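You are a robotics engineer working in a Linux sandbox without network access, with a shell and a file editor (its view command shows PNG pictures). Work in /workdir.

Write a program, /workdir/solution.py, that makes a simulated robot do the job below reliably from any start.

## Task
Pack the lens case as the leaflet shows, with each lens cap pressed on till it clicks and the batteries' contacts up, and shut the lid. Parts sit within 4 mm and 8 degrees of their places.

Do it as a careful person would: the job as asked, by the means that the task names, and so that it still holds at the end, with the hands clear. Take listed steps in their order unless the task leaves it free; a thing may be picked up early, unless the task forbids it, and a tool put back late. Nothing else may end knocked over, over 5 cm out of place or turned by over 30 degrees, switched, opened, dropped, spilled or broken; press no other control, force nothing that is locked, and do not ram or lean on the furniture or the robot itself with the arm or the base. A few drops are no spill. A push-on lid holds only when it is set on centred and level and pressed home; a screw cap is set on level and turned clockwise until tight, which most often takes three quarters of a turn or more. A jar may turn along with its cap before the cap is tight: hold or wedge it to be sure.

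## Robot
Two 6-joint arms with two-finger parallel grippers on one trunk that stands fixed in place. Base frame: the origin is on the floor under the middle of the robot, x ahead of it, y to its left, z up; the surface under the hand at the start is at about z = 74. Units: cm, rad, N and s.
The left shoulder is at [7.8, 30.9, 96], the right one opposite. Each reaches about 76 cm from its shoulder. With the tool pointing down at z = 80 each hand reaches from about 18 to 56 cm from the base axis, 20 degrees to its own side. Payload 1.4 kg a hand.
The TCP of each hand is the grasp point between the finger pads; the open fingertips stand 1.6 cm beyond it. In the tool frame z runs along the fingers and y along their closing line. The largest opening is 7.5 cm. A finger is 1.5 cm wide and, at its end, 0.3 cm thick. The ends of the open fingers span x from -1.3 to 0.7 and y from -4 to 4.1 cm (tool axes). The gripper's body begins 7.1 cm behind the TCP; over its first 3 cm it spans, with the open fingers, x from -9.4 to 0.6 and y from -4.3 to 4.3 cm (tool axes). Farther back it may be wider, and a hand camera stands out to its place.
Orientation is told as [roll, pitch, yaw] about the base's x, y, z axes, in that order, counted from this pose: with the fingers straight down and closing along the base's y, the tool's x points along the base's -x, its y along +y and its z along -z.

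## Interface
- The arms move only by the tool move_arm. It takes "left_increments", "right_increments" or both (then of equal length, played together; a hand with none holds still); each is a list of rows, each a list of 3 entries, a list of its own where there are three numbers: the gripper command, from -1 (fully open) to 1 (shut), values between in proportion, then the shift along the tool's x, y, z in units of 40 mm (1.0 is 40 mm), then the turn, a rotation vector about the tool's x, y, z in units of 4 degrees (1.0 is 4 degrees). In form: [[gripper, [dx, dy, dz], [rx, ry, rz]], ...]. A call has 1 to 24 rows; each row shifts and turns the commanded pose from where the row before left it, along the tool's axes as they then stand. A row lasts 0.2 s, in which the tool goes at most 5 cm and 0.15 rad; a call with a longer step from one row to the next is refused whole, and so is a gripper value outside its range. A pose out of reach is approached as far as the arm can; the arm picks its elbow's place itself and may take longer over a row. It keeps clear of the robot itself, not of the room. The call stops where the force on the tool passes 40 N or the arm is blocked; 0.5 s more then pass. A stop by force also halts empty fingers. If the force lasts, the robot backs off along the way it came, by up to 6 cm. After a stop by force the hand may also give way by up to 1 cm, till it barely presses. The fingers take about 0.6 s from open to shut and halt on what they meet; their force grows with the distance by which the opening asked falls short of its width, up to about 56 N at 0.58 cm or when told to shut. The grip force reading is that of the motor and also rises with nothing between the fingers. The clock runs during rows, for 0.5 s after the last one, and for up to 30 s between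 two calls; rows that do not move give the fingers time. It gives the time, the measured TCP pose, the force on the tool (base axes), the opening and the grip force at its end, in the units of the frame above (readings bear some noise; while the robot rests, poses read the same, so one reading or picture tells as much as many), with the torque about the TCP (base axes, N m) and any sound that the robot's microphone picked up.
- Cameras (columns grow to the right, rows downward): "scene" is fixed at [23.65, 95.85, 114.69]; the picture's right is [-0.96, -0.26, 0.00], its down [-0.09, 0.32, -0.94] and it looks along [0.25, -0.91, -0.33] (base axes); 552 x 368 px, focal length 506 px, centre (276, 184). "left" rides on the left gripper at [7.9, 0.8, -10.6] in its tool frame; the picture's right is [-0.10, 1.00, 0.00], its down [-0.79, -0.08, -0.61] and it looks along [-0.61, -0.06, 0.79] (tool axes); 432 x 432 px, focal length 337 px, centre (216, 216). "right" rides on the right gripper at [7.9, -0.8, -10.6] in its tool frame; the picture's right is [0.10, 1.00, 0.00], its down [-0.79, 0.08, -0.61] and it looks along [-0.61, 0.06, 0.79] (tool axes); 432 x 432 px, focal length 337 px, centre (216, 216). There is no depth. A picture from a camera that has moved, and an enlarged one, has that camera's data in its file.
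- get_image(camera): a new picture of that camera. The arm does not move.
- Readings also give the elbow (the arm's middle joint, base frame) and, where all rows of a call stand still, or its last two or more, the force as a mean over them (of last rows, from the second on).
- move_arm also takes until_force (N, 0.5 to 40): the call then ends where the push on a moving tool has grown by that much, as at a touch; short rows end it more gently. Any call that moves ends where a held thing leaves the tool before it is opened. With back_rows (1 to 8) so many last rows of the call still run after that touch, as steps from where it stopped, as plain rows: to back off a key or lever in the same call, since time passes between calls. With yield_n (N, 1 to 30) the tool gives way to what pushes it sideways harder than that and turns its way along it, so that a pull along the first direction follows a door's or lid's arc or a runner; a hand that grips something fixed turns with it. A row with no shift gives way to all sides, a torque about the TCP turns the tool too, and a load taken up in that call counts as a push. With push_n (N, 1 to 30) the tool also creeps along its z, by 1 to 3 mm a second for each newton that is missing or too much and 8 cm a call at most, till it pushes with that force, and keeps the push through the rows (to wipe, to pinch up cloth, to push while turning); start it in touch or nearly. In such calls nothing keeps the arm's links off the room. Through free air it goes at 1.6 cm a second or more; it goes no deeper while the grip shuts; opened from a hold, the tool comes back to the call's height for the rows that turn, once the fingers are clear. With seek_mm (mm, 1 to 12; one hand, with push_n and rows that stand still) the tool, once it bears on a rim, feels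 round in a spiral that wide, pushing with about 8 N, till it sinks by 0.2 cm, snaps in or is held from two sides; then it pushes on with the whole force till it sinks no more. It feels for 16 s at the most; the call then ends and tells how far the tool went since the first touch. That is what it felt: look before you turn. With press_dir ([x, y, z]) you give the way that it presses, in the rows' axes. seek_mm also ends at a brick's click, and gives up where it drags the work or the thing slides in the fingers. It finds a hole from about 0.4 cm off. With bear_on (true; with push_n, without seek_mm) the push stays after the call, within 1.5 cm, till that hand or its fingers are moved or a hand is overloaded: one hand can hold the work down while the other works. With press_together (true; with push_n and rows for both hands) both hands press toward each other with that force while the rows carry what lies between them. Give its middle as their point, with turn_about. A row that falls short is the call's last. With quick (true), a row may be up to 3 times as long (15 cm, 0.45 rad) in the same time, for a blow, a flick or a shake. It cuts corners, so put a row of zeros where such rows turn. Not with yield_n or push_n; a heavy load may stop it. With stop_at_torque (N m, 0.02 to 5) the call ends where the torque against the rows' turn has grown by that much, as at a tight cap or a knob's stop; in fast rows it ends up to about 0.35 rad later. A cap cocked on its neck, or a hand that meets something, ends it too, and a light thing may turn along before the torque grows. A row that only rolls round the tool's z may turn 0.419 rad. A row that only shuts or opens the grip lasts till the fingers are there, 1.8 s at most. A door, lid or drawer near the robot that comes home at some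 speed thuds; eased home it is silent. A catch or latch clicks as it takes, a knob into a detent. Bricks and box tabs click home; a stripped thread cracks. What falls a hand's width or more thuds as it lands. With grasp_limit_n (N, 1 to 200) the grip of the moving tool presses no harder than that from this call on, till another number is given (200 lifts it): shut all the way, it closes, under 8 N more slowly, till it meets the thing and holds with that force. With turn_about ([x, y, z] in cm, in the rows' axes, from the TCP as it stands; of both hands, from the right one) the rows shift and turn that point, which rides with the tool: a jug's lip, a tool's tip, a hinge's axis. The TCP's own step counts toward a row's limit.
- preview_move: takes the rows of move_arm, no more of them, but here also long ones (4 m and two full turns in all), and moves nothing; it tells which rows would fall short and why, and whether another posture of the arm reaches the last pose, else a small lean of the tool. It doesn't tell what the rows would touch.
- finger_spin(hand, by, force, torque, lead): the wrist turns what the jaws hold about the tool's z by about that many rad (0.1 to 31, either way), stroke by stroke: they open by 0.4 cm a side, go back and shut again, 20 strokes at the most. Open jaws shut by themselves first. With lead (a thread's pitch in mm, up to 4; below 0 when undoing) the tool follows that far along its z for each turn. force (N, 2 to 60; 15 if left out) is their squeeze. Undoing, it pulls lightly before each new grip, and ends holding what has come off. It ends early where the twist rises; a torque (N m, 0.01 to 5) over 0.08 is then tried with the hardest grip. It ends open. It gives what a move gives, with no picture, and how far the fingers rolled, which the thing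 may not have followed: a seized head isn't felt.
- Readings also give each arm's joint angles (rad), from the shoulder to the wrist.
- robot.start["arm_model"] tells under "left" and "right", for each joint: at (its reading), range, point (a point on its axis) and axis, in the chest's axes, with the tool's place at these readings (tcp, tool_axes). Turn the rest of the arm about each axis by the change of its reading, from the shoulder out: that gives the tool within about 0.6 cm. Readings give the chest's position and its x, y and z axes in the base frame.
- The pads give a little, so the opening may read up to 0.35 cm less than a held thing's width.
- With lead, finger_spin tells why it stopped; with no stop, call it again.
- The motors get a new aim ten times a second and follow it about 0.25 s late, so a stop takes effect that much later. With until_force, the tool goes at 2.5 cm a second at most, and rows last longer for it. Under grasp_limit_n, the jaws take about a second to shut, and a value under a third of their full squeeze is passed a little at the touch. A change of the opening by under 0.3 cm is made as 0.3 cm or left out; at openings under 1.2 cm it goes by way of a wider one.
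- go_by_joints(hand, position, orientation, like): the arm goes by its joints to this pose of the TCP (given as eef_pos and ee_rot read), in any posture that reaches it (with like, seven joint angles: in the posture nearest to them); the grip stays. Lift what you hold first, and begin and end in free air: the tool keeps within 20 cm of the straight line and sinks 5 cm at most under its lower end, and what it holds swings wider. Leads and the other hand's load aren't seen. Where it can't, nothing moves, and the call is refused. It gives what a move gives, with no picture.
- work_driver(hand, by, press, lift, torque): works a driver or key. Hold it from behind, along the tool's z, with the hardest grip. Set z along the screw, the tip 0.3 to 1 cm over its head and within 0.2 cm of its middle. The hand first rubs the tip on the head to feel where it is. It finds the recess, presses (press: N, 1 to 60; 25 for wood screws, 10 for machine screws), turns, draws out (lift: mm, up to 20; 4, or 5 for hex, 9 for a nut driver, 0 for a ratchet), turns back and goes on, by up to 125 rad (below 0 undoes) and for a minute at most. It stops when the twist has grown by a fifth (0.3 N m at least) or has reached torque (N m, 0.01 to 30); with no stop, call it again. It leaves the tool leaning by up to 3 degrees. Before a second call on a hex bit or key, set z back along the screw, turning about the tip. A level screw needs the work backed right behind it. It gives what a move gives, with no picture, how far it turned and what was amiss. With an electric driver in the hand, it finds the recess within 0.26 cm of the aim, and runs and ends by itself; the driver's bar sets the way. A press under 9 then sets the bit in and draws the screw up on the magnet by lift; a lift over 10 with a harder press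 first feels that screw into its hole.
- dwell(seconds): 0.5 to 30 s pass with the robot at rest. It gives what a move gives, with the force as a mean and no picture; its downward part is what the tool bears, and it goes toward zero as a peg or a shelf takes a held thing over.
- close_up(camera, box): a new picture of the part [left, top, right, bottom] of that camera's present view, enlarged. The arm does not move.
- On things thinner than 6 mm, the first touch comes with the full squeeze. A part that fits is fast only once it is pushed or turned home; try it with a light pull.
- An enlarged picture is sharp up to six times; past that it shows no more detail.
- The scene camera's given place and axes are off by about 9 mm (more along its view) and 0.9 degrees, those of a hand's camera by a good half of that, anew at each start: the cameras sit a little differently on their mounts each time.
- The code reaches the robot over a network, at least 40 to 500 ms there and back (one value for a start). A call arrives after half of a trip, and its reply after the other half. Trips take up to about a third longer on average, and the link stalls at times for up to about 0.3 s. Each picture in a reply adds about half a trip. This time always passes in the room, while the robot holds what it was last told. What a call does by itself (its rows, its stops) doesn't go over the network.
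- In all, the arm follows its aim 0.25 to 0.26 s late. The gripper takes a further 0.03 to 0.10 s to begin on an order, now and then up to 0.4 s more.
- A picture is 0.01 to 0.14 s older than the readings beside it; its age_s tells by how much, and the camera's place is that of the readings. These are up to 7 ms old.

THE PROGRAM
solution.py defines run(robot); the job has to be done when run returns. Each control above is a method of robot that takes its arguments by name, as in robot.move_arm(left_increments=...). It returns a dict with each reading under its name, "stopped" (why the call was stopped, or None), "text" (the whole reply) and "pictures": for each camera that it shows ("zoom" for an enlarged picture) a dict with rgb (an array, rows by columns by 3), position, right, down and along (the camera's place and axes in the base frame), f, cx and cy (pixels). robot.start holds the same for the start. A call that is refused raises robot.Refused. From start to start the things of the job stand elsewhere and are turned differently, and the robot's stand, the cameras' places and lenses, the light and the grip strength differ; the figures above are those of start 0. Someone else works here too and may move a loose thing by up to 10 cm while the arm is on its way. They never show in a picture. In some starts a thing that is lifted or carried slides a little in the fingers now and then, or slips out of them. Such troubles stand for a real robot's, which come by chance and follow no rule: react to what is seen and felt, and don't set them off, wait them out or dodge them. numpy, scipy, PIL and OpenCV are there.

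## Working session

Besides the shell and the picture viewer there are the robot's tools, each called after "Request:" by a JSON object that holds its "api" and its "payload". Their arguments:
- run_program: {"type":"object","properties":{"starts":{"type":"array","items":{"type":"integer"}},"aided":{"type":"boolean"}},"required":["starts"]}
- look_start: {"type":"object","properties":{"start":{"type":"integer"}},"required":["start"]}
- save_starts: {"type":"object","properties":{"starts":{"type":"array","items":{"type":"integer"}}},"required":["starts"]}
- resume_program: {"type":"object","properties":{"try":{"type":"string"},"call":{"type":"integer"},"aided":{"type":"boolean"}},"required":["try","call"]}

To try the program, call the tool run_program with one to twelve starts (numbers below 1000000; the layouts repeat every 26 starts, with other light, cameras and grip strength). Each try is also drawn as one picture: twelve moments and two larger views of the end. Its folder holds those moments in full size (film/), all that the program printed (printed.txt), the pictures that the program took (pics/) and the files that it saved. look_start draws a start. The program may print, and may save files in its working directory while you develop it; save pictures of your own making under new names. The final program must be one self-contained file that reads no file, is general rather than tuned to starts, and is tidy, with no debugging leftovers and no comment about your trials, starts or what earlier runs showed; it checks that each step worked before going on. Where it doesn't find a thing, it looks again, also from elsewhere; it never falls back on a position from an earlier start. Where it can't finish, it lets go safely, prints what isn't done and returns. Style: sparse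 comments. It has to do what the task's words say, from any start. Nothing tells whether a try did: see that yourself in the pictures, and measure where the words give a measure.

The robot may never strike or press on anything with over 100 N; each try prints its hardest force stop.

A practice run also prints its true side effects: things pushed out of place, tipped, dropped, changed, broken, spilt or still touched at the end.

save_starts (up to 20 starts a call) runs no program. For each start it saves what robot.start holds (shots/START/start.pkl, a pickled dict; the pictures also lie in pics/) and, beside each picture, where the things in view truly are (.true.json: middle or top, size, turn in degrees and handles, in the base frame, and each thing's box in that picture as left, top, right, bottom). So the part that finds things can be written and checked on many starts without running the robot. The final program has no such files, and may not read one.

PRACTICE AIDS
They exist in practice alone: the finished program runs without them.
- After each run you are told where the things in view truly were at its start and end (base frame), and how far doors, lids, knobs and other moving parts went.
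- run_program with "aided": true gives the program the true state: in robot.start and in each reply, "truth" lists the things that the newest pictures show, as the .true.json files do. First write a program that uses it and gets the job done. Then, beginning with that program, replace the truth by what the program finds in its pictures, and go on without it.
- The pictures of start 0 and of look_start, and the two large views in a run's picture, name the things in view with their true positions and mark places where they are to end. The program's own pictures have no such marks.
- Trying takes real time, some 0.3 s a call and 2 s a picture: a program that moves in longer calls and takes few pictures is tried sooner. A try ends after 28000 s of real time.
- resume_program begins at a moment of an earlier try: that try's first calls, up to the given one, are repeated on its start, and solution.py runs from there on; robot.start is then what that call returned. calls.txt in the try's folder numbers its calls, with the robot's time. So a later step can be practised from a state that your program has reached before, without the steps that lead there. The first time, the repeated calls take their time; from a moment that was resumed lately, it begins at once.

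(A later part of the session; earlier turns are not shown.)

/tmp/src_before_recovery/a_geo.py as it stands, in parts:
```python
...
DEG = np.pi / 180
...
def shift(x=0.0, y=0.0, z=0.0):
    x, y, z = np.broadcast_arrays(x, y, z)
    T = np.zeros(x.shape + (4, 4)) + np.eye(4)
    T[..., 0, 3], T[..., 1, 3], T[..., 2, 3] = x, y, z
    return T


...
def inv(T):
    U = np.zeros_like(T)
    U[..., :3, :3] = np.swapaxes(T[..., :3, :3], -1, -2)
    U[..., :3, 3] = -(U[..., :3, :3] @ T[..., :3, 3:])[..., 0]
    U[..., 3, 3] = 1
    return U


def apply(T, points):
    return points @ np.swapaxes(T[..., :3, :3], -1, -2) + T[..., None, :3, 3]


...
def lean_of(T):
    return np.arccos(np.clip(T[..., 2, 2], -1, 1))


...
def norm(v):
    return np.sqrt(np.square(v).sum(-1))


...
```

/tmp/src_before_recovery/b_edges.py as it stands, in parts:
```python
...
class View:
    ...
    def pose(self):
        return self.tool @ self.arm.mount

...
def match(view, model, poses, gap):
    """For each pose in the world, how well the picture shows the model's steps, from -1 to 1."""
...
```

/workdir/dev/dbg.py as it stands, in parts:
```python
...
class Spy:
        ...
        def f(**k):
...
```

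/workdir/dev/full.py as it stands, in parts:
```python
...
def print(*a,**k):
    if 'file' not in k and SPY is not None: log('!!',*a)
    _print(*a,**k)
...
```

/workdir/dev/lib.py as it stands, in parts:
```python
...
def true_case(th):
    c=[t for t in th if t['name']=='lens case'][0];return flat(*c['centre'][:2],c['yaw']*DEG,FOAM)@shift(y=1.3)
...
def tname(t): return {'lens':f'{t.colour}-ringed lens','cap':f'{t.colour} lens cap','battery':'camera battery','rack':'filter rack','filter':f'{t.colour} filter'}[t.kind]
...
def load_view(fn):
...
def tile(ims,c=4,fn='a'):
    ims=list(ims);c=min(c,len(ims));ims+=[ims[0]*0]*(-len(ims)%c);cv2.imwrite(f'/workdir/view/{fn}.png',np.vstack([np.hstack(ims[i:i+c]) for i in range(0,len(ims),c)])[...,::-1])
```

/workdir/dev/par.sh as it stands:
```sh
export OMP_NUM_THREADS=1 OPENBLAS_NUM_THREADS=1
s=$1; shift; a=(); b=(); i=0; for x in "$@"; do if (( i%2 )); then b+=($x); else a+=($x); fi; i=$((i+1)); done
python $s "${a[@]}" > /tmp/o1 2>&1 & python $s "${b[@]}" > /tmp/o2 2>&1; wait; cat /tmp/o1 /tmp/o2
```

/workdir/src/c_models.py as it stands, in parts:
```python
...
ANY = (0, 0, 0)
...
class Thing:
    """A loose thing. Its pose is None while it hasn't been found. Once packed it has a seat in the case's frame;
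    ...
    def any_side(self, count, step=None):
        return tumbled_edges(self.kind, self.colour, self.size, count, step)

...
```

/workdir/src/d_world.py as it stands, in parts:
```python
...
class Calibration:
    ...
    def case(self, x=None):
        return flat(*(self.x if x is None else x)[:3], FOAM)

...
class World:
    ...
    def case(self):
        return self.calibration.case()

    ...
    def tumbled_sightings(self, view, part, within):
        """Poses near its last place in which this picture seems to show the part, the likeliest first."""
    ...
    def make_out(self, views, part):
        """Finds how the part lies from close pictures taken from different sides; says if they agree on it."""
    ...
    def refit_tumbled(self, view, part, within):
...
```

```bash
cd /workdir; grep -v "hold s\|sight missed\|  IN True\|seat True" runs/037_start1/log.txt | sed 's/np.float64//g' | cut -c1-230
```

```text
[70 118s]   refit green cap m0.79 s0.93 moved [-0.   -0.28 -0.12]
[87 157s]   refit white lens m0.57 s0.90 moved [-0.07  1.57  0.1 ]
[87 157s]   search True [] leaflet True
[87 157s]   table [ 19.6  -50.32  58.04  44.02] cal [ 0.1   0.8  -0.31  0.22  1.69  3.6  -0.47  0.02 -0.12  0.08 -0.12  0.    0.21 -0.17  0.32 -0.12  0.24  0.38 -0.39  0.42  0.32  3.69  0.5   1.12  0.84  0.   -0.48  0.2  -0.05 -0.
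  0.12 -0.14 -0.21]
[87 157s] MOVE lid right 60 0.8 [ 13.   -17.6    1.57   0.     0.    -0.6    0.58  -1.57]
[97 180s]   lid 61.7 [62.1]
[97 180s] MOVE white lens right tilt 32 32 lean 0 0 cost 4.7 from [55.89 -0.23] err 0.62 aside [ 53.68 -26.96]
[100 186s]   refit white lens m0.78 s0.90 moved [ 0.07 -0.08  0.13]
[113 206s] TEXT heard: thud
[114 208s] DROPPED white lens row 13 of 19 at [ 58.95 -18.22  83.75] lean 1
[114 208s] !! the white lens has slipped out
[114 208s] RECOVER
[115 209s]   search True [('white lens', 'none')] leaflet True
[118 215s]   sightings white lens [([58.4, -15.4, 76.9], 0)] TRUE [([58.2, -16.0, 76.9], 0)]
[122 226s]   totals [(0.59)]
[122 226s]   make_out True ([58.7, -15.9, 76.9], 0) tumbled False TRUE [([58.2, -16.0, 76.9], 0)]
[122 226s]   search True [] leaflet True
[122 226s] MOVE white lens right tilt 24 24 lean 0 0 cost 3.4 from [ 58.68 -15.87] err 0.5 aside [ 53.62 -26.95]
[125 233s]   refit white lens m0.80 s0.93 moved [-0.1   0.21  0.14]
[138 254s]   refit white lens m0.65 s0.86 moved [-0.47  0.06  0.08]
[138 254s] MOVE lid right 108 0.8 [ 13.   -17.6    1.57   0.     0.    -0.6    0.58  -1.57]
[148 274s]   lid 108.0 [108.0]
[148 274s] MOVE yellow lens left tilt 8 8 lean 0 0 cost 1.1 from [31.8  21.21] err 0.12 SEAT
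[152 284s]   refit yellow lens m0.71 s0.89 moved [ 0.22 -0.18 -0.08]
[171 310s] MOVE red lens left tilt 0 0 lean 0 0 cost 1.2 from [37.84 41.27] err 0.08 SEAT
[175 320s]   refit red lens m0.81 s0.91 moved [ 0.1   0.1  -0.08]
[196 350s] MOVE green lens left tilt 16 16 lean 0 0 cost 1.8 from [28.43 31.64] err 0.17 SEAT
[199 354s]   refit green lens m0.61 s0.80 moved [ 0.13  0.01 -0.03]
[206 368s] TEXT heard: thud
[207 371s] DROPPED green lens row 22 of 28 at [41.48 -4.48 88.35] lean 0
[207 371s] !! the green lens has slipped out
[207 371s] RECOVER
[208 372s]   search True [('green lens', 'none')] leaflet True
[213 384s]   seat False TRUE [-2.05 -1.37  2.8 ] yaw 0 tilt [0]
[216 395s]   seat False TRUE [-2.05 -1.37  2.8 ] yaw 0 tilt [0]
[218 401s]   sightings green lens [([41.6, -3.9, 79.8], 0)] TRUE [([40.8, -3.9, 80.3], 0)]
[224 419s]   totals [(0.25)]
[224 419s]   make_out False ([41.6, -3.9, 79.8], 0) tumbled True TRUE [([40.8, -3.9, 80.3], 0)]
[226 423s]   sightings green lens [([41.2, -3.9, 80.0], 0)] TRUE [([40.8, -3.9, 80.3], 0)]
[228 428s]   sightings green lens [([41.0, -4.0, 80.4], 0)] TRUE [([40.8, -3.9, 80.3], 0)]
[230 435s]   sightings green lens [([41.1, -4.1, 80.2], 0)] TRUE [([40.8, -3.9, 80.3], 0)]
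[230 435s]   search True [('green lens', 'none')] leaflet True
[232 441s]   seat False TRUE [-2.05 -1.37  2.8 ] yaw 0 tilt [0]
[236 453s]   seat False TRUE [-2.05 -1.37  2.8 ] yaw 0 tilt [0]
[238 456s]   sightings green lens [] TRUE [([40.8, -3.9, 80.3], 0)]
[240 463s]   sightings green lens [([40.8, -3.5, 80.1], 10)] TRUE [([40.8, -3.9, 80.3], 0)]
[245 480s]   totals [(0.43)]
[245 480s]   make_out False ([40.8, -3.5, 80.1], 10) tumbled True TRUE [([40.8, -3.9, 80.3], 0)]
[247 488s]   sightings green lens [] TRUE [([40.8, -3.9, 80.3], 0)]
[249 497s]   sightings green lens [] TRUE [([40.8, -3.9, 80.3], 0)]
[251 507s]   sightings green lens [([53.0, 16.3, 75.8], 97)] TRUE [([40.8, -3.9, 80.3], 0)]
[256 524s]   totals [(-0.04)]
[256 524s]   make_out False ([53.0, 16.3, 75.8], 97) tumbled True TRUE [([40.8, -3.9, 80.3], 0)]
[258 530s]   sightings green lens [([44.6, 13.7, 76.8], 49)] TRUE [([40.8, -3.9, 80.3], 0)]
[262 539s]   totals [(0.14)]
[262 539s]   make_out False ([44.6, 13.7, 76.8], 49) tumbled True TRUE [([40.8, -3.9, 80.3], 0)]
[264 542s]   sightings green lens [] TRUE [([40.8, -3.9, 80.3], 0)]
[266 553s]   sightings green lens [] TRUE [([40.8, -3.9, 80.3], 0)]
[266 553s] MOVE lid right 60 0.8 [ 13.   -17.6    1.57   0.     0.    -0.6    0.58  -1.57]
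[276 583s]   lid 63.0 [63.1]
[276 583s]   search True [('green lens', 'none')] leaflet True
[278 587s]   seat False TRUE [-2.05 -1.37  2.8 ] yaw 0 tilt [0]
[282 600s]   seat False TRUE [-2.05 -1.37  2.8 ] yaw 0 tilt [0]
[284 602s]   sightings green lens [] TRUE [([40.8, -3.9, 80.3], 0)]
[286 610s]   sightings green lens [] TRUE [([40.8, -3.9, 80.3], 0)]
[288 616s]   sightings green lens [] TRUE [([40.8, -3.9, 80.3], 0)]
[290 623s]   sightings green lens [] TRUE [([40.8, -3.9, 80.3], 0)]
[290 623s]   search True [('green lens', 'none')] leaflet True
[293 633s]   seat False TRUE [-2.05 -1.37  2.8 ] yaw 0 tilt [0]
[296 640s] MOVE lid right 108 0.8 [ 13.   -17.6    1.57   0.     0.    -0.6    0.58  -1.57]
[308 668s]   lid 108.0 [108.0]
[308 668s] MOVE white lens right tilt 8 8 lean 0 0 cost 1.0 from [ 53.99 -26.87] err 0.44 SEAT
[311 673s]   refit white lens m0.58 s0.86 moved [-0.   -0.16  0.04]
[331 701s] MOVE green cap right tilt 8 8 lean 0 0 cost 1.3 from [ 27.08 -47.97] err 0.32 SEAT
[334 709s]   refit green cap m0.90 s1.00 moved [-0.13 -0.04 -0.04]
[376 769s] STOP stopped in row 3 (right hand): it sank and bears again, or is held from two sides; the commanded pose is now the measured one
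[379 776s]   IN False h -2.48 [ 3.   0.1 25.4] TRUE [ 0.63 -0.22 -3.8 ] yaw 0 tilt [89]
[405 822s] STOP stopped in row 2 (right hand): the force on the tool changed by as much as was asked; the commanded pose now lies on the row's lin
[405 822s]   IN False h 2.68 [2.  0.5 1.2] TRUE [ 0.93 -0.42  0.8 ] yaw 0 tilt [86]
[435 852s] STOP stopped in row 1 (right hand): the arm was blocked (hand on something outside); the commanded pose is now the measured one
[437 870s] STOP stopped in row 2 (right hand): the force on the tool changed by as much as was asked; the commanded pose now lies on the row's lin
[437 870s]   IN False h 2.98 [1.5 0.4 1.3] TRUE [ 1.13 -0.11  0.7 ] yaw 0 tilt [84]
[472 918s] STOP stopped in row 1 (right hand): the force on the tool changed by as much as was asked; the commanded pose now lies on the row's lin
[472 918s]   IN False h 1.60 [1.9 1.6 0.4] TRUE [ 0.84 -0.62 -0.9 ] yaw 0 tilt [86]
[499 960s] STOP stopped in row 1 (right hand): the force on the tool changed by as much as was asked; the commanded pose now lies on the row's lin
[499 960s]   IN False h 1.15 [1.7 1.7 1. ] TRUE [ 0.73 -0.42 -1.1 ] yaw 0 tilt [82]
[502 962s] !! the green cap does not go in
[502 962s] RECOVER
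[526 1000s] !! the right hand met something
[526 1000s] RECOVER
[529 1005s] MOVE white cap right tilt 8 8 lean 0 0 cost 1.6 from [ 27.08 -34.65] err 0.64 SEAT
[532 1012s]   refit white cap m1.00 s1.00 moved [-0.1  -0.07 -0.15]
[557 1046s] TEXT heard: snap
[561 1051s] MOVE yellow cap right tilt 0 0 lean 0 0 cost 1.7 from [ 47.4  -36.37] err 0.59 SEAT
[565 1060s]   refit yellow cap m0.71 s0.85 moved [ 0.11 -0.11  0.21]
[590 1099s] TEXT heard: snap
[594 1104s] MOVE red cap right tilt 16 16 lean 0 0 cost 2.8 from [ 35.29 -23.81] err 0.67 SEAT
[598 1112s]   refit red cap m0.93 s0.93 moved [ 0.05 -0.18 -0.  ]
[612 1131s] DROPPED red cap row 2 of 23 at [ 39.03 -24.45  81.43] lean 1
[612 1131s] !! the red cap has slipped out
[612 1131s] RECOVER
[613 1132s]   search True [('red cap', 'none'), ('green cap', 5.2)] leaflet True
[615 1136s]   sightings red cap [([39.3, -25.3, 74.6], 0), ([39.4, -25.6, 75.4], 0)] TRUE [([38.9, -25.9, 74.7], 0)]
[619 1144s]   totals [(0.64)]
[619 1144s]   make_out True ([39.3, -25.2, 74.7], 0) tumbled False TRUE [([38.9, -25.9, 74.7], 0)]
[619 1144s]   search True [('red cap', 0.73), ('green cap', 5.2)] leaflet True
[619 1144s] MOVE green cap right tilt 0 0 lean 0 0 cost 1.6 from [ 50.54 -24.53] err 5.2 SEAT
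[622 1149s]   refit green cap NONE
[622 1149s] !! the green cap is not where it was thought to be
[622 1149s] RECOVER
[630 1161s]   refit green cap m0.97 s0.98 moved [-0.49 -0.7   0.35]
[630 1161s]   search True [('red cap', 0.73), ('green cap', 0.94)] leaflet True
[630 1161s]   search True [('red cap', 0.73), ('green cap', 0.94)] leaflet True
[630 1161s] MOVE red cap right tilt 16 16 lean 0 0 cost 2.8 from [ 39.26 -25.23] err 0.73 SEAT
[633 1166s]   refit red cap m0.98 s1.00 moved [ 0.09 -0.02  0.03]
[675 1220s] STOP stopped in row 9 (right hand): the arm was blocked; the commanded pose is now the measured one
[677 1228s] STOP stopped in row 14 (right hand): the arm was blocked; the commanded pose is now the measured one
[677 1228s]   IN False h -0.17 [-2.9 -4.5  0. ] TRUE [ 1.53 -0.36 -1.3 ] yaw 0 tilt [30]
[680 1231s] !! the red cap has swung in the fingers
[680 1231s] RECOVER
[695 1258s]   refit red cap m0.73 s0.82 moved [-0.19 -0.35 -0.02]
[695 1258s] MOVE green cap right tilt 8 8 lean 0 0 cost 1.6 from [ 46.22 -22.01] err 0.93 SEAT
[698 1263s]   refit green cap m0.69 s0.83 moved [-0.19 -0.08  0.23]
[720 1298s]   IN False h -2.13 [-0.4 -0.5 24. ] TRUE [ 0.14 -0.63 -1.7 ] yaw 0 tilt [178]
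[736 1322s]   IN False h -2.17 [ 2.  -0.9 24. ] TRUE [-0.17 -0.53 -1.8 ] yaw 0 tilt [177]
[755 1347s]   IN False h -2.10 [-0.2 -3.  21. ] TRUE [-0.77 -0.44 -1.9 ] yaw 0 tilt [176]
[791 1417s] STOP stopped in row 10 (right hand): the arm was blocked (hand on something outside); the commanded pose is now the measured one
[791 1417s]   IN False h -0.60 [-0.8 -0.9  0.7] TRUE [-2.12  2.43 -0.9 ] yaw 0 tilt [174]
[805 1437s]   IN False h -2.15 [ 3.7  2.9 23.8] TRUE [ 0.33 -0.43 -1.8 ] yaw 0 tilt [178]
[808 1441s] !! the green cap does not go in
[808 1441s] RECOVER
[824 1466s]   refit green cap m0.87 s0.96 moved [ 0.01 -0.07  0.36]
[824 1466s] MOVE red cap right tilt 16 16 lean 0 0 cost 3.1 from [ 36.26 -23.94] err 0.62 SEAT
[827 1474s]   refit red cap m1.00 s1.00 moved [-0.16 -0.09  0.01]
[846 1497s]   retook 1 elbow 0.34
[857 1512s] TEXT heard: snap
[861 1517s]   seat False TRUE [0.12 0.12 0.  ] yaw 0 tilt [0]
[864 1529s] !! the red cap is not where it was thought to be
[864 1529s] RECOVER
[865 1530s]   search True [('red cap', 'none')] leaflet True
[868 1535s] !! the right arm was stopped on its way
[868 1535s] RECOVER
[869 1536s]   search True [('red cap', 'none')] leaflet True
[872 1541s] !! the right arm was stopped on its way
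[872 1541s] RECOVER
[873 1542s]   search True [('red cap', 'none')] leaflet True
[875 1545s]   sightings red cap [] TRUE [([42.7, 8.7, 79.2], 0)]
[877 1549s]   sightings red cap [] TRUE [([42.7, 8.7, 79.2], 0)]
[880 1556s]   sightings red cap [] TRUE [([42.7, 8.7, 79.2], 0)]
[882 1564s]   sightings red cap [([42.2, 9.0, 80.0], 170)] TRUE [([42.7, 8.7, 79.2], 0)]
[890 1583s]   totals [(0.81)]
[890 1583s]   make_out True ([42.5, 9.5, 79.8], 7) tumbled True TRUE [([42.7, 8.7, 79.2], 0)]
[890 1583s]   search True [('red cap', 0.8)] leaflet True
[890 1583s] MOVE red cap left tilt 3 5 lean 7 0 cost 1.1 from [42.55  9.44] err 0.8 aside [33.56 29.82]
[894 1590s]   refitT (0.77, 41, ([42.9, 9.9, 79.7], 6)) was ([42.5, 9.5, 79.8], 7) TRUE [([42.7, 8.7, 79.2], 0)]
[904 1610s] STOP stopped in row 5 (left hand): the force on the tool passed its limit at 43 N (the readings are from after the stop); the commanded
[904 1610s] !! the left hand met something
[904 1610s] RECOVER
[914 1625s] STOP stopped in row 2 (left hand): the force on the tool passed its limit at 43 N (the readings are from after the stop); the commanded
[914 1625s] !! the left hand met something
[914 1625s] !! Not finished: the left hand met something
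[914 1625s] END cpu 193
```

View /workdir/runs/037_start1/film.png

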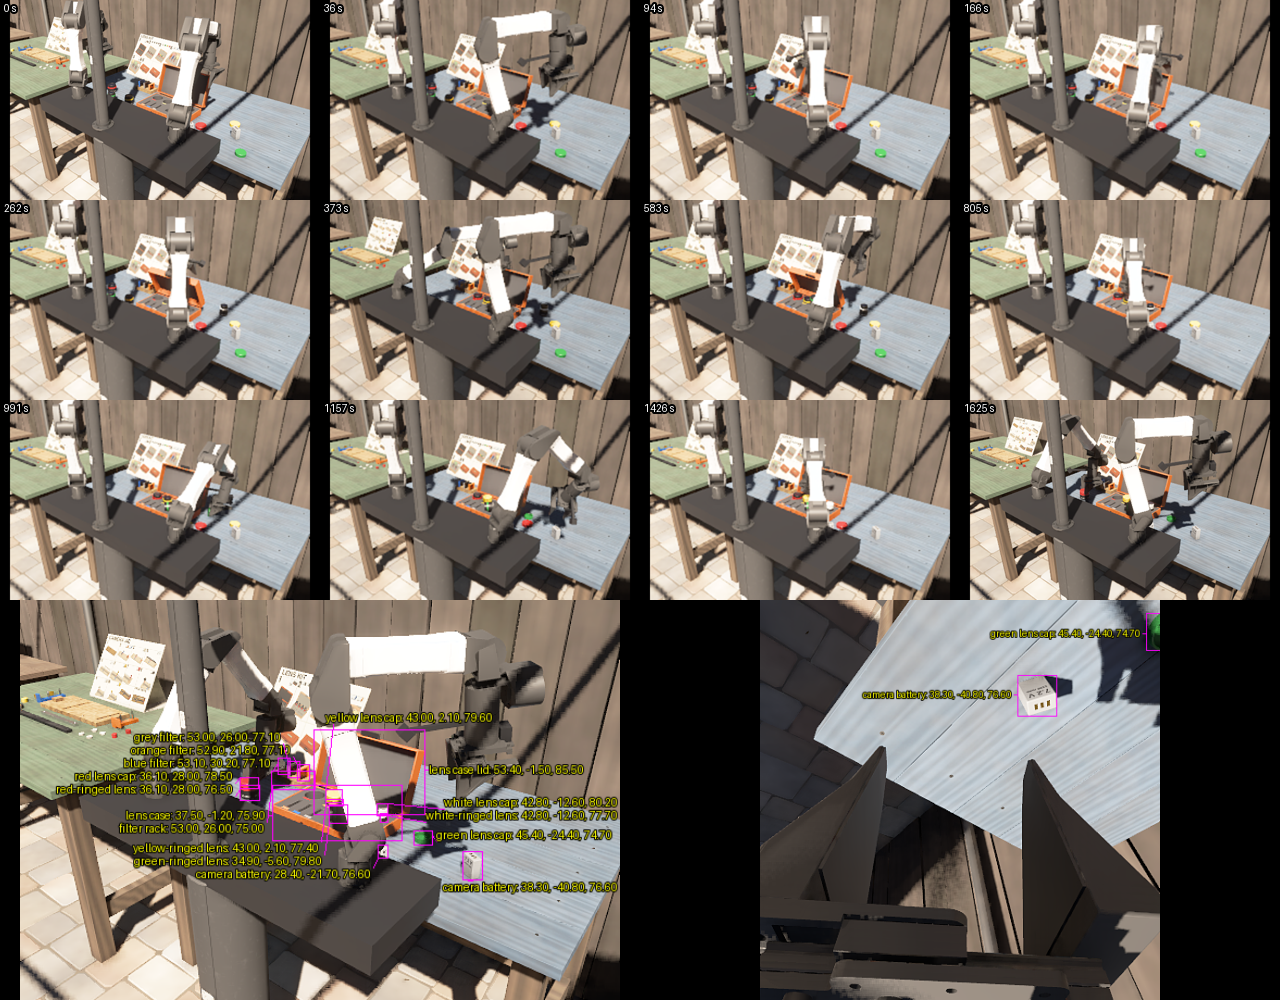

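```bash
cd /workdir; grep "seat True" runs/037_start1/log.txt; ls runs/037_start1/dbg | grep "fallzoom\|seat" | tr '\n' ' '; cd dev; python - <<'EOF'
from lib import *
fs=sorted(glob.glob('/workdir/runs/037_start1/dbg/*fallzoom*'))[:6]+[f for f in sorted(glob.glob('/workdir/runs/037_start1/dbg/*seat*')) if f.split('/')[-1][:4] in('0213','0216','0293','0296','0861','0282')]
tile([cv2.resize(cv2.imread(f)[...,::-1],(360,360),interpolation=cv2.INTER_AREA) for f in fs],4)
EOF
```

```text
[171 310s]   seat True TRUE [-0.08 -0.06  0.  ] yaw 0 tilt [0]
[196 350s]   seat True TRUE [0.02 0.01 0.  ] yaw 0 tilt [0]
[296 640s]   seat True TRUE [-2.05 -1.37  2.8 ] yaw 0 tilt [0]
[331 701s]   seat True TRUE [-0.07 -0.11  0.  ] yaw 0 tilt [0]
[561 1051s]   seat True TRUE [ 0.13 -0.    0.  ] yaw 0 tilt [0]
[594 1104s]   seat True TRUE [ 0.02 -0.06  0.  ] yaw 0 tilt [0]
0120_fallzoom.jpg 0122_fallzoom.jpg 0171_seat.jpg 0196_seat.jpg 0213_seat.jpg 0216_seat.jpg 0222_fallzoom.jpg 0224_fallzoom.jpg 0232_seat.jpg 0236_seat.jpg 0243_fallzoom.jpg 0245_fallzoom.jpg 0254_fallzoom.jpg 0256_fallzoom.jpg 0260_fallzoom.jpg 0262_fallzoom.jpg 0278_seat.jpg 0282_seat.jpg 0293_seat.jpg 0296_seat.jpg 0331_seat.jpg 0561_seat.jpg 0594_seat.jpg 0617_fallzoom.jpg 0619_fallzoom.jpg 0861_seat.jpg 0887_fallzoom.jpg 0890_fallzoom.jpg 
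```

View /workdir/view/a.png

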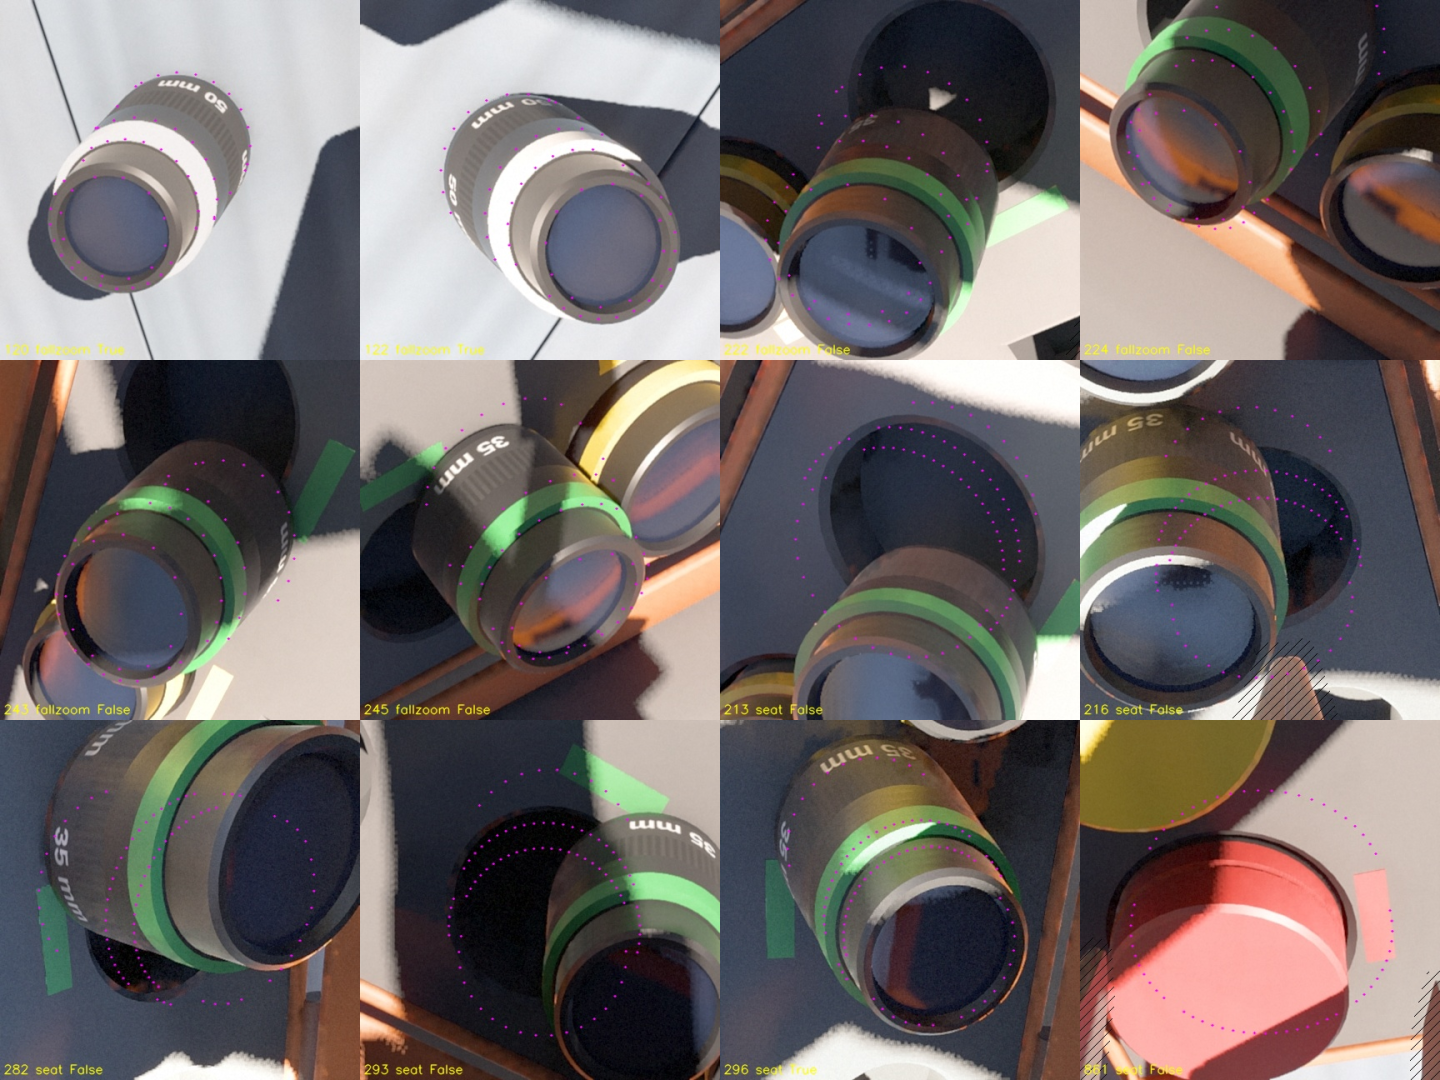

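```bash
cd /workdir/dev; cat > t.py <<'EOF'
from lib import *
import lib
mode=sys.argv[1]
_te=tumbled_edges
if mode=='any': Thing.any_side=lambda s,count,st=None:_te(s.kind,s.colour,s.size,count,ANY)
fs=sorted(glob.glob('/workdir/runs/036_start*/views/*fallzoom*'))+sorted(glob.glob('/workdir/runs/037_start*/views/*fallzoom*'))
_c=climb
def cl(*a):
    r=_c(*a);LAST.append(r[1].copy());return r
lib.climb=cl
for fa,fb in zip(fs[::2],fs[1::2]):
    d,w,v=load_view(fa);v2=load_view(fb)[2]
    p=d['thing'];t=max(d['known'][tname(p)],key=lambda x:x['tilt'])
    Gm=w.case@inv(true_case([x for l in d['known'].values() for x in l]));c=apply(Gm,np.array([t['centre']]))[0]
    if p.kind=='battery': p=[q for q in w.parts if q.kind=='battery' and q.pose is None][0]
    p.pose=d['guess'] if 'guess' in d else shift(*c+[.5,-.5,0])@inv(p.middle);LAST=[];t0=time.time();r=w.make_out([v,v2],p);tot=(LAST[0]+LAST[1])/2
    f=w.refit_tumbled(v2,p,1.2) if p.tumbled else None
    print(mode,v.n,p.name,r,'tot',np.sort(tot)[::-1][:3].round(2),'err',((p.pose@p.middle)[:3,3]-c).round(1),'lean',round(lean_of(p.pose)/DEG),'true',t['tilt'],p.tumbled,f and (round(f.support,2),f.count,(f.world-p.pose)[:3,3].round(2)),'%.1fs'%(time.time()-t0));p.pose=None
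EOF
bash par.sh t.py std any
```

```text
std 85 red lens True tot [0.7  0.66 0.53] err [-0.1  0.4  0. ] lean 0 true 0 False None 1.2s
std 106 yellow lens True tot [0.69 0.64 0.61] err [-0.4 -0.2  0. ] lean 0 true 0 False None 1.2s
std 127 white lens True tot [0.75 0.36 0.36] err [-0.3  0.2 -0. ] lean 90 true 90 True (0.91, 116, array([-0.04,  0.02,  0.25])) 1.5s
std 150 red cap True tot [0.89 0.84 0.76] err [ 0.3 -0.1  0. ] lean 0 true 0 False None 0.9s
std 173 yellow cap True tot [0.87 0.76 0.74] err [-0.1 -0.   0. ] lean 0 true 0 False None 0.9s
std 194 green cap True tot [0.88 0.71 0.7 ] err [ 0.1 -0.1  0. ] lean 0 true 0 False None 0.9s
std 215 white cap True tot [0.88 0.79 0.77] err [-0.1 -0.2  0. ] lean 0 true 0 False None 0.9s
std 237 blue filter True tot [1.   0.99 0.99] err [-0.1  0.4  0. ] lean 90 true 90 True (0.99, 93, array([ 0.03,  0.01, -0.07])) 1.2s
std 258 grey filter True tot [0.83 0.8  0.77] err [-0.1  0.   0. ] lean 0 true 90 False None 1.1s
std 284 battery True tot [0.81 0.74 0.58] err [ 0.3 -0.1  0. ] lean 90 true 90 True (0.89, 77, array([-0.02, -0.01, -0.12])) 1.1s
std 120 white lens True tot [0.76 0.73 0.65] err [0.5 0.1 0. ] lean 0 true 0 False None 1.3s
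std 222 green lens False tot [0.52 0.45 0.45] err [ 0.8 -0.1 -0.5] lean 0 true 0 True (0.74, 71, array([-0.21, -0.36,  0.1 ])) 1.3s
std 243 green lens False tot [0.39 0.38 0.35] err [-0.   0.4 -0.2] lean 10 true 0 True (0.65, 52, array([ 0.55, -0.03, -0.03])) 1.3s
std 254 green lens False tot [0.3  0.24 0.22] err [12.1 20.2 -4.5] lean 97 true 0 True None 1.3s
std 260 green lens False tot [0.39 0.38 0.38] err [ 3.8 17.6 -3.5] lean 49 true 0 True None 1.2s
std 617 red cap True tot [0.88 0.78 0.77] err [0.3 0.7 0. ] lean 0 true 0 False None 0.8s
std 887 red cap True tot [0.71 0.69 0.65] err [0.  0.7 0.4] lean 0 true 0 True (0.73, 44, array([-0.13,  0.06,  0.12])) 0.9s
any 85 red lens True tot [0.8  0.75 0.69] err [-0.3  0.1  0. ] lean 0 true 0 False None 1.6s
any 106 yellow lens True tot [0.82 0.67 0.61] err [-0.6 -0.2  0. ] lean 0 true 0 False None 1.5s
any 127 white lens True tot [0.83 0.82 0.48] err [-0.5  0.2  0.9] lean 90 true 90 True (0.87, 110, array([ 0.11, -0.02, -0.28])) 2.1s
any 150 red cap True tot [0.88 0.8  0.72] err [ 0.3 -0.1  0. ] lean 0 true 0 False None 1.2s
any 173 yellow cap True tot [0.88 0.86 0.8 ] err [-0.1 -0.2  0. ] lean 0 true 0 False None 1.1s
any 194 green cap True tot [0.81 0.74 0.66] err [ 0.1 -0.1  0. ] lean 0 true 0 False None 1.1s
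any 215 white cap True tot [0.88 0.86 0.77] err [-0.1 -0.2  0. ] lean 0 true 0 False None 1.1s
any 237 blue filter True tot [0.98 0.98 0.98] err [0.  0.4 0. ] lean 90 true 90 True (0.97, 91, array([-0.06, -0.04, -0.01])) 2.0s
any 258 grey filter True tot [0.77 0.75 0.75] err [-0.3 -0.   0. ] lean 0 true 90 False None 1.9s
any 284 battery True tot [0.76 0.62 0.53] err [ 0.3 -0.1  0. ] lean 90 true 90 True (0.94, 82, array([ 0.03,  0.  , -0.18])) 1.8s
any 120 white lens True tot [0.87 0.75 0.7 ] err [0.2 0.1 0. ] lean 0 true 0 False None 1.7s
any 222 green lens True tot [0.72 0.47 0.47] err [ 0.2 -0.3  0.1] lean 0 true 0 True (0.82, 85, array([-0.25,  0.06,  0.2 ])) 1.7s
any 243 green lens True tot [0.58 0.38 0.37] err [ 0.6 -0.   0.1] lean 0 true 0 True (0.91, 86, array([-0.64, -0.16,  0.12])) 1.7s
any 254 green lens False tot [0.27 0.27 0.23] err [12.1 20.2 -4.5] lean 97 true 0 True None 1.7s
any 260 green lens False tot [0.42 0.41 0.4 ] err [ 3.8 17.6 -3.5] lean 49 true 0 True None 1.6s
any 617 red cap True tot [0.88 0.85 0.73] err [0.4 0.6 0. ] lean 0 true 0 False None 1.2s
any 887 red cap True tot [0.76 0.75 0.73] err [-0.2  0.9  0.7] lean 0 true 0 True (0.88, 51, array([ 0.28, -0.14, -0.33])) 1.4s
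```

```bash
cd /workdir/dev; cat > t.py <<'EOF'
from lib import *
mode=sys.argv[1]
_te=tumbled_edges
if mode=='any': Thing.any_side=lambda s,count,st=None:_te(s.kind,s.colour,s.size,count,ANY)
fs=sorted(glob.glob('/workdir/runs/03[3-7]_start*/views/*fallen*'));res=[]
for fa in fs:
    d,w,v=load_view(fa);p=d['thing']
    if p.kind!='lens': continue
    t=max(d['known'][tname(p)],key=lambda x:x['tilt'])
    if not [x for x in d['truth'] if x['name']==tname(p)]: continue
    G=w.case@inv(true_case([x for l in d['known'].values() for x in l]));c=apply(G,np.array([t['centre']]))[0]
    p.pose=None;p.last_pose=shift(*c+[3,3,0]);t0=time.time()
    if '033' in fa:
        for q in w.parts: 
            if q.pose is not None and q.pose[2,3]>74.65: q.pose=None
    P=w.tumbled_sightings(v,p,13);fine=p.any_side(48)
    print(mode,fa.split('/')[3][:3],v.n,p.name,'%.1fs'%(time.time()-t0),'tilt',t['tilt'],'z',round(c[2]),[(round(norm((T@p.middle)[:3,3]-c),1),round(lean_of(T)/DEG),round(match(v,fine,T[None],0.06)[0],2)) for T in P])
EOF
bash par.sh t.py std any | sed 's/np.float64//g' | sort -k2,3 -s
```

```text
std 033 100 yellow lens 2.8s tilt 44 z 79 [((0.6), 45, (0.66)), ((6.4), 47, (0.68))]
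any 033 100 yellow lens 3.4s tilt 44 z 79 [((1.7), 4, (0.69)), ((5.4), 1, (0.68))]
std 033 117 green lens 2.9s tilt 21 z 79 [((0.5), 22, (0.82)), ((7.2), 42, (0.61))]
any 033 117 green lens 3.6s tilt 21 z 79 [((0.6), 24, (0.66))]
std 033 134 white lens 4.6s tilt 180 z 77 [((2.3), 0, (0.35)), ((0.7), 0, (0.42)), ((0.7), 180, (0.61))]
any 033 134 white lens 5.7s tilt 180 z 77 [((2.3), 0, (0.33)), ((0.7), 0, (0.41)), ((0.6), 180, (0.65))]
std 033 136 white lens 4.2s tilt 180 z 77 []
any 033 136 white lens 5.7s tilt 180 z 77 []
std 033 85 red lens 2.9s tilt 55 z 79 [((0.5), 53, (0.66))]
any 033 85 red lens 3.8s tilt 55 z 79 [((0.4), 53, (0.75))]
std 036 103 yellow lens 3.6s tilt 0 z 77 [((0.4), 0, (0.66)), ((0.9), 0, (0.68))]
any 036 103 yellow lens 4.3s tilt 0 z 77 [((0.4), 0, (0.69)), ((0.5), 0, (0.76))]
std 036 105 yellow lens 2.9s tilt 0 z 77 [((0.4), 0, (0.7)), ((0.6), 0, (0.7))]
any 036 105 yellow lens 3.9s tilt 0 z 77 [((0.4), 0, (0.75)), ((0.5), 0, (0.74))]
std 036 108 yellow lens 3.1s tilt 0 z 77 [((0.5), 0, (0.59)), ((0.6), 13, (0.8)), ((0.8), 21, (0.73))]
any 036 108 yellow lens 4.3s tilt 0 z 77 [((0.5), 0, (0.71)), ((0.6), 0, (0.78)), ((0.4), 17, (0.67))]
std 036 124 white lens 4.3s tilt 90 z 76 [((0.6), 89, (0.72))]
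any 036 124 white lens 5.5s tilt 90 z 76 [((0.8), 90, (0.83))]
std 036 126 white lens 4.2s tilt 90 z 76 [((0.5), 90, (0.74))]
any 036 126 white lens 4.7s tilt 90 z 76 [((0.5), 90, (0.83))]
std 036 129 white lens 4.3s tilt 90 z 76 [((1.2), 90, (0.68))]
any 036 129 white lens 5.5s tilt 90 z 76 [((0.5), 90, (0.79))]
std 036 82 red lens 3.4s tilt 0 z 76 [((0.6), 0, (0.78)), ((0.5), 3, (0.76)), ((0.7), 16, (0.64))]
any 036 82 red lens 3.8s tilt 0 z 76 [((0.6), 0, (0.8)), ((0.7), 0, (0.86))]
std 036 84 red lens 3.3s tilt 0 z 76 [((0.4), 0, (0.7)), ((0.2), 4, (0.79))]
any 036 84 red lens 3.8s tilt 0 z 76 [((0.4), 0, (0.77)), ((0.4), 0, (0.81))]
std 036 87 red lens 3.8s tilt 0 z 76 [((0.3), 0, (0.79)), ((0.5), 0, (0.79))]
any 036 87 red lens 4.1s tilt 0 z 76 [((0.3), 0, (0.8)), ((0.5), 2, (0.85))]
std 037 118 white lens 4.2s tilt 0 z 77 [((0.6), 0, (0.61)), ((0.6), 4, (0.61))]
any 037 118 white lens 5.0s tilt 0 z 77 [((0.6), 0, (0.59)), ((1.3), 7, (0.66)), ((4.4), 17, (0.55))]
std 037 218 green lens 2.7s tilt 0 z 80 [((1.0), 0, (0.57))]
any 037 218 green lens 3.0s tilt 0 z 80 [((0.4), 5, (0.67))]
std 037 226 green lens 2.6s tilt 0 z 80 [((0.1), 0, (0.6))]
any 037 226 green lens 3.2s tilt 0 z 80 [((1.6), 5, (0.61)), ((0.6), 0, (0.6))]
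std 037 228 green lens 2.7s tilt 0 z 80 []
any 037 228 green lens 3.1s tilt 0 z 80 [((1.3), 8, (0.64))]
std 037 230 green lens 2.7s tilt 0 z 80 [((0.4), 0, (0.57))]
any 037 230 green lens 3.2s tilt 0 z 80 [((0.3), 1, (0.67))]
std 037 238 green lens 2.4s tilt 0 z 80 []
any 037 238 green lens 2.6s tilt 0 z 80 []
std 037 240 green lens 3.1s tilt 0 z 80 [((0.5), 11, (0.61))]
any 037 240 green lens 3.2s tilt 0 z 80 [((0.3), 0, (0.71))]
std 037 247 green lens 2.1s tilt 0 z 80 [((12.2), 70, (0.61))]
any 037 247 green lens 2.5s tilt 0 z 80 []
std 037 249 green lens 2.4s tilt 0 z 80 []
any 037 249 green lens 2.8s tilt 0 z 80 []
std 037 251 green lens 2.1s tilt 0 z 80 []
any 037 251 green lens 2.8s tilt 0 z 80 []
std 037 258 green lens 2.1s tilt 0 z 80 []
any 037 258 green lens 2.5s tilt 0 z 80 []
std 037 264 green lens 1.9s tilt 0 z 80 []
any 037 264 green lens 2.4s tilt 0 z 80 []
std 037 266 green lens 2.4s tilt 0 z 80 []
any 037 266 green lens 2.7s tilt 0 z 80 []
std 037 284 green lens 3.2s tilt 0 z 80 []
any 037 284 green lens 3.4s tilt 0 z 80 []
std 037 286 green lens 3.1s tilt 0 z 80 []
any 037 286 green lens 3.0s tilt 0 z 80 []
std 037 288 green lens 2.7s tilt 0 z 80 []
any 037 288 green lens 3.1s tilt 0 z 80 []
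std 037 290 green lens 2.6s tilt 0 z 80 []
any 037 290 green lens 3.2s tilt 0 z 80 []
```

```bash
cd /workdir; cat runs/03[2-6]*/log.txt | grep "  hold s" | sed 's/.*hold s\([0-9.]*\).*/\1/' | awk '{b=int($1*10); c[b]++} END{for(k in c) print k/10, c[k]}' | sort -n | tr '\n' ';'; echo; grep -n "hold s0\.[0-5]" runs/03[2-6]*/log.txt | cut -c1-150 | head -20; sed -n '/\[331 /,/\[529 /p' runs/037_start1/log.txt | cut -c1-160 | head -50
```

```text
0.5 2;0.6 6;0.7 12;0.8 71;0.9 116;1 219;
runs/034_start13/log.txt:111:[628 1060s]   hold s0.51 n20 w5.38 shift [-0.32 -0.01 -0.5 ] turn [-0.39 -2.15 -0.01]
runs/034_start16/log.txt:74:[267 444s]   hold s0.52 n26 w5.37 shift [-0.  0.  0.] turn [0. 0. 0.]
[331 701s]   seat True TRUE [-0.07 -0.11  0.  ] yaw 0 tilt [0]
[331 701s] MOVE green cap right tilt 8 8 lean 0 0 cost 1.3 from [ 27.08 -47.97] err 0.32 SEAT
[334 709s]   refit green cap m0.90 s1.00 moved [-0.13 -0.04 -0.04]
[341 718s]   hold s0.95 n36 w4.58 shift [-0.03  0.02  0.11] turn [0.01 0.34 0.  ]
[345 725s]   hold s0.97 n36 w4.58 shift [-0.01  0.    0.09] turn [0.11 0.04 0.02]
[345 725s]   sight missed False elbow 0.87 est [-0.74 -0.41  4.17] TRUE [-0.67 -0.44  4.  ] yaw 0 tilt [3]
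[360 745s]   hold s1.00 n38 w4.58 shift [-0.24 -0.03  0.17] turn [0.2  0.34 0.03]
[360 745s]   sight missed True elbow 0.86 est [0.08 0.14 2.32] TRUE [0.82 0.18 1.2 ] yaw 0 tilt [37]
[376 769s] STOP stopped in row 3 (right hand): it sank and bears again, or is held from two sides; the commanded pose is now the measured one
[379 776s]   IN False h -2.48 [ 3.   0.1 25.4] TRUE [ 0.63 -0.22 -3.8 ] yaw 0 tilt [89]
[382 780s]   hold s0.83 n34 w4.58 shift [-0.61 -0.05  0.66] turn [-0.05  1.6  -0.01]
[388 786s]   hold s0.62 n25 w4.58 shift [0.5  0.02 0.24] turn [ 0.33 -0.07  0.05]
[388 786s]   sight missed False elbow 0.90 est [1.04 0.07 2.72] TRUE [ 0.53 -0.02  0.8 ] yaw 0 tilt [90]
[405 822s] STOP stopped in row 2 (right hand): the force on the tool changed by as much as was asked; the commanded pose now lies on the row's lin
[405 822s]   IN False h 2.68 [2.  0.5 1.2] TRUE [ 0.93 -0.42  0.8 ] yaw 0 tilt [86]
[408 824s]   hold s0.82 n32 w4.58 shift [0.   0.02 0.07] turn [0.11 1.64 0.01]
[420 834s]   hold s0.74 n29 w4.58 shift [0.03 0.01 0.06] turn [-0.09  1.51 -0.01]
[420 834s]   sight missed False elbow 0.90 est [ 0.34 -0.37  2.45] TRUE [ 0.43 -0.32  0.5 ] yaw 0 tilt [88]
[435 852s] STOP stopped in row 1 (right hand): the arm was blocked (hand on something outside); the commanded pose is now the measured one
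[437 870s] STOP stopped in row 2 (right hand): the force on the tool changed by as much as was asked; the commanded pose now lies on the row's lin
[437 870s]   IN False h 2.98 [1.5 0.4 1.3] TRUE [ 1.13 -0.11  0.7 ] yaw 0 tilt [84]
[440 872s]   hold s0.60 n24 w4.58 shift [0.03 0.01 0.06] turn [-0.09  1.51 -0.01]
[455 884s]   hold s0.70 n26 w4.58 shift [ 0.43 -0.04 -0.15] turn [-0.12  0.1  -0.02]
[455 884s]   sight missed False elbow 0.85 est [0.18 0.09 2.6 ] TRUE [0.12 0.07 0.3 ] yaw 0 tilt [88]
[472 918s] STOP stopped in row 1 (right hand): the force on the tool changed by as much as was asked; the commanded pose now lies on the row's lin
[472 918s]   IN False h 1.60 [1.9 1.6 0.4] TRUE [ 0.84 -0.62 -0.9 ] yaw 0 tilt [86]
[475 920s]   hold s0.79 n30 w4.58 shift [ 0.38 -0.03 -0.18] turn [-0.25  1.44 -0.03]
[482 925s]   hold s0.75 n30 w4.58 shift [ 0.51 -0.03  0.38] turn [-0.66 -0.02 -0.09]
[482 925s]   sight missed False elbow 0.88 est [ 0.67 -0.08  1.77] TRUE [ 0.33 -0.13  0.  ] yaw 0 tilt [89]
[499 960s] STOP stopped in row 1 (right hand): the force on the tool changed by as much as was asked; the commanded pose now lies on the row's lin
[499 960s]   IN False h 1.15 [1.7 1.7 1. ] TRUE [ 0.73 -0.42 -1.1 ] yaw 0 tilt [82]
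[502 962s]   hold s0.72 n26 w4.58 shift [ 0.18 -0.02 -0.04] turn [-0.02  1.6  -0.  ]
[502 962s] !! the green cap does not go in
[502 962s] RECOVER
[506 967s]   hold s0.73 n27 w4.58 shift [-0.04  0.01  0.03] turn [-0.14  0.15 -0.02]
[509 978s]   hold s0.55 n21 w4.58 shift [-0.04  0.01  0.03] turn [-0.14  0.15 -0.02]
[526 1000s] !! the right hand met something
[526 1000s] RECOVER
[529 1005s] MOVE white cap right tilt 8 8 lean 0 0 cost 1.6 from [ 27.08 -34.65] err 0.64 SEAT
```

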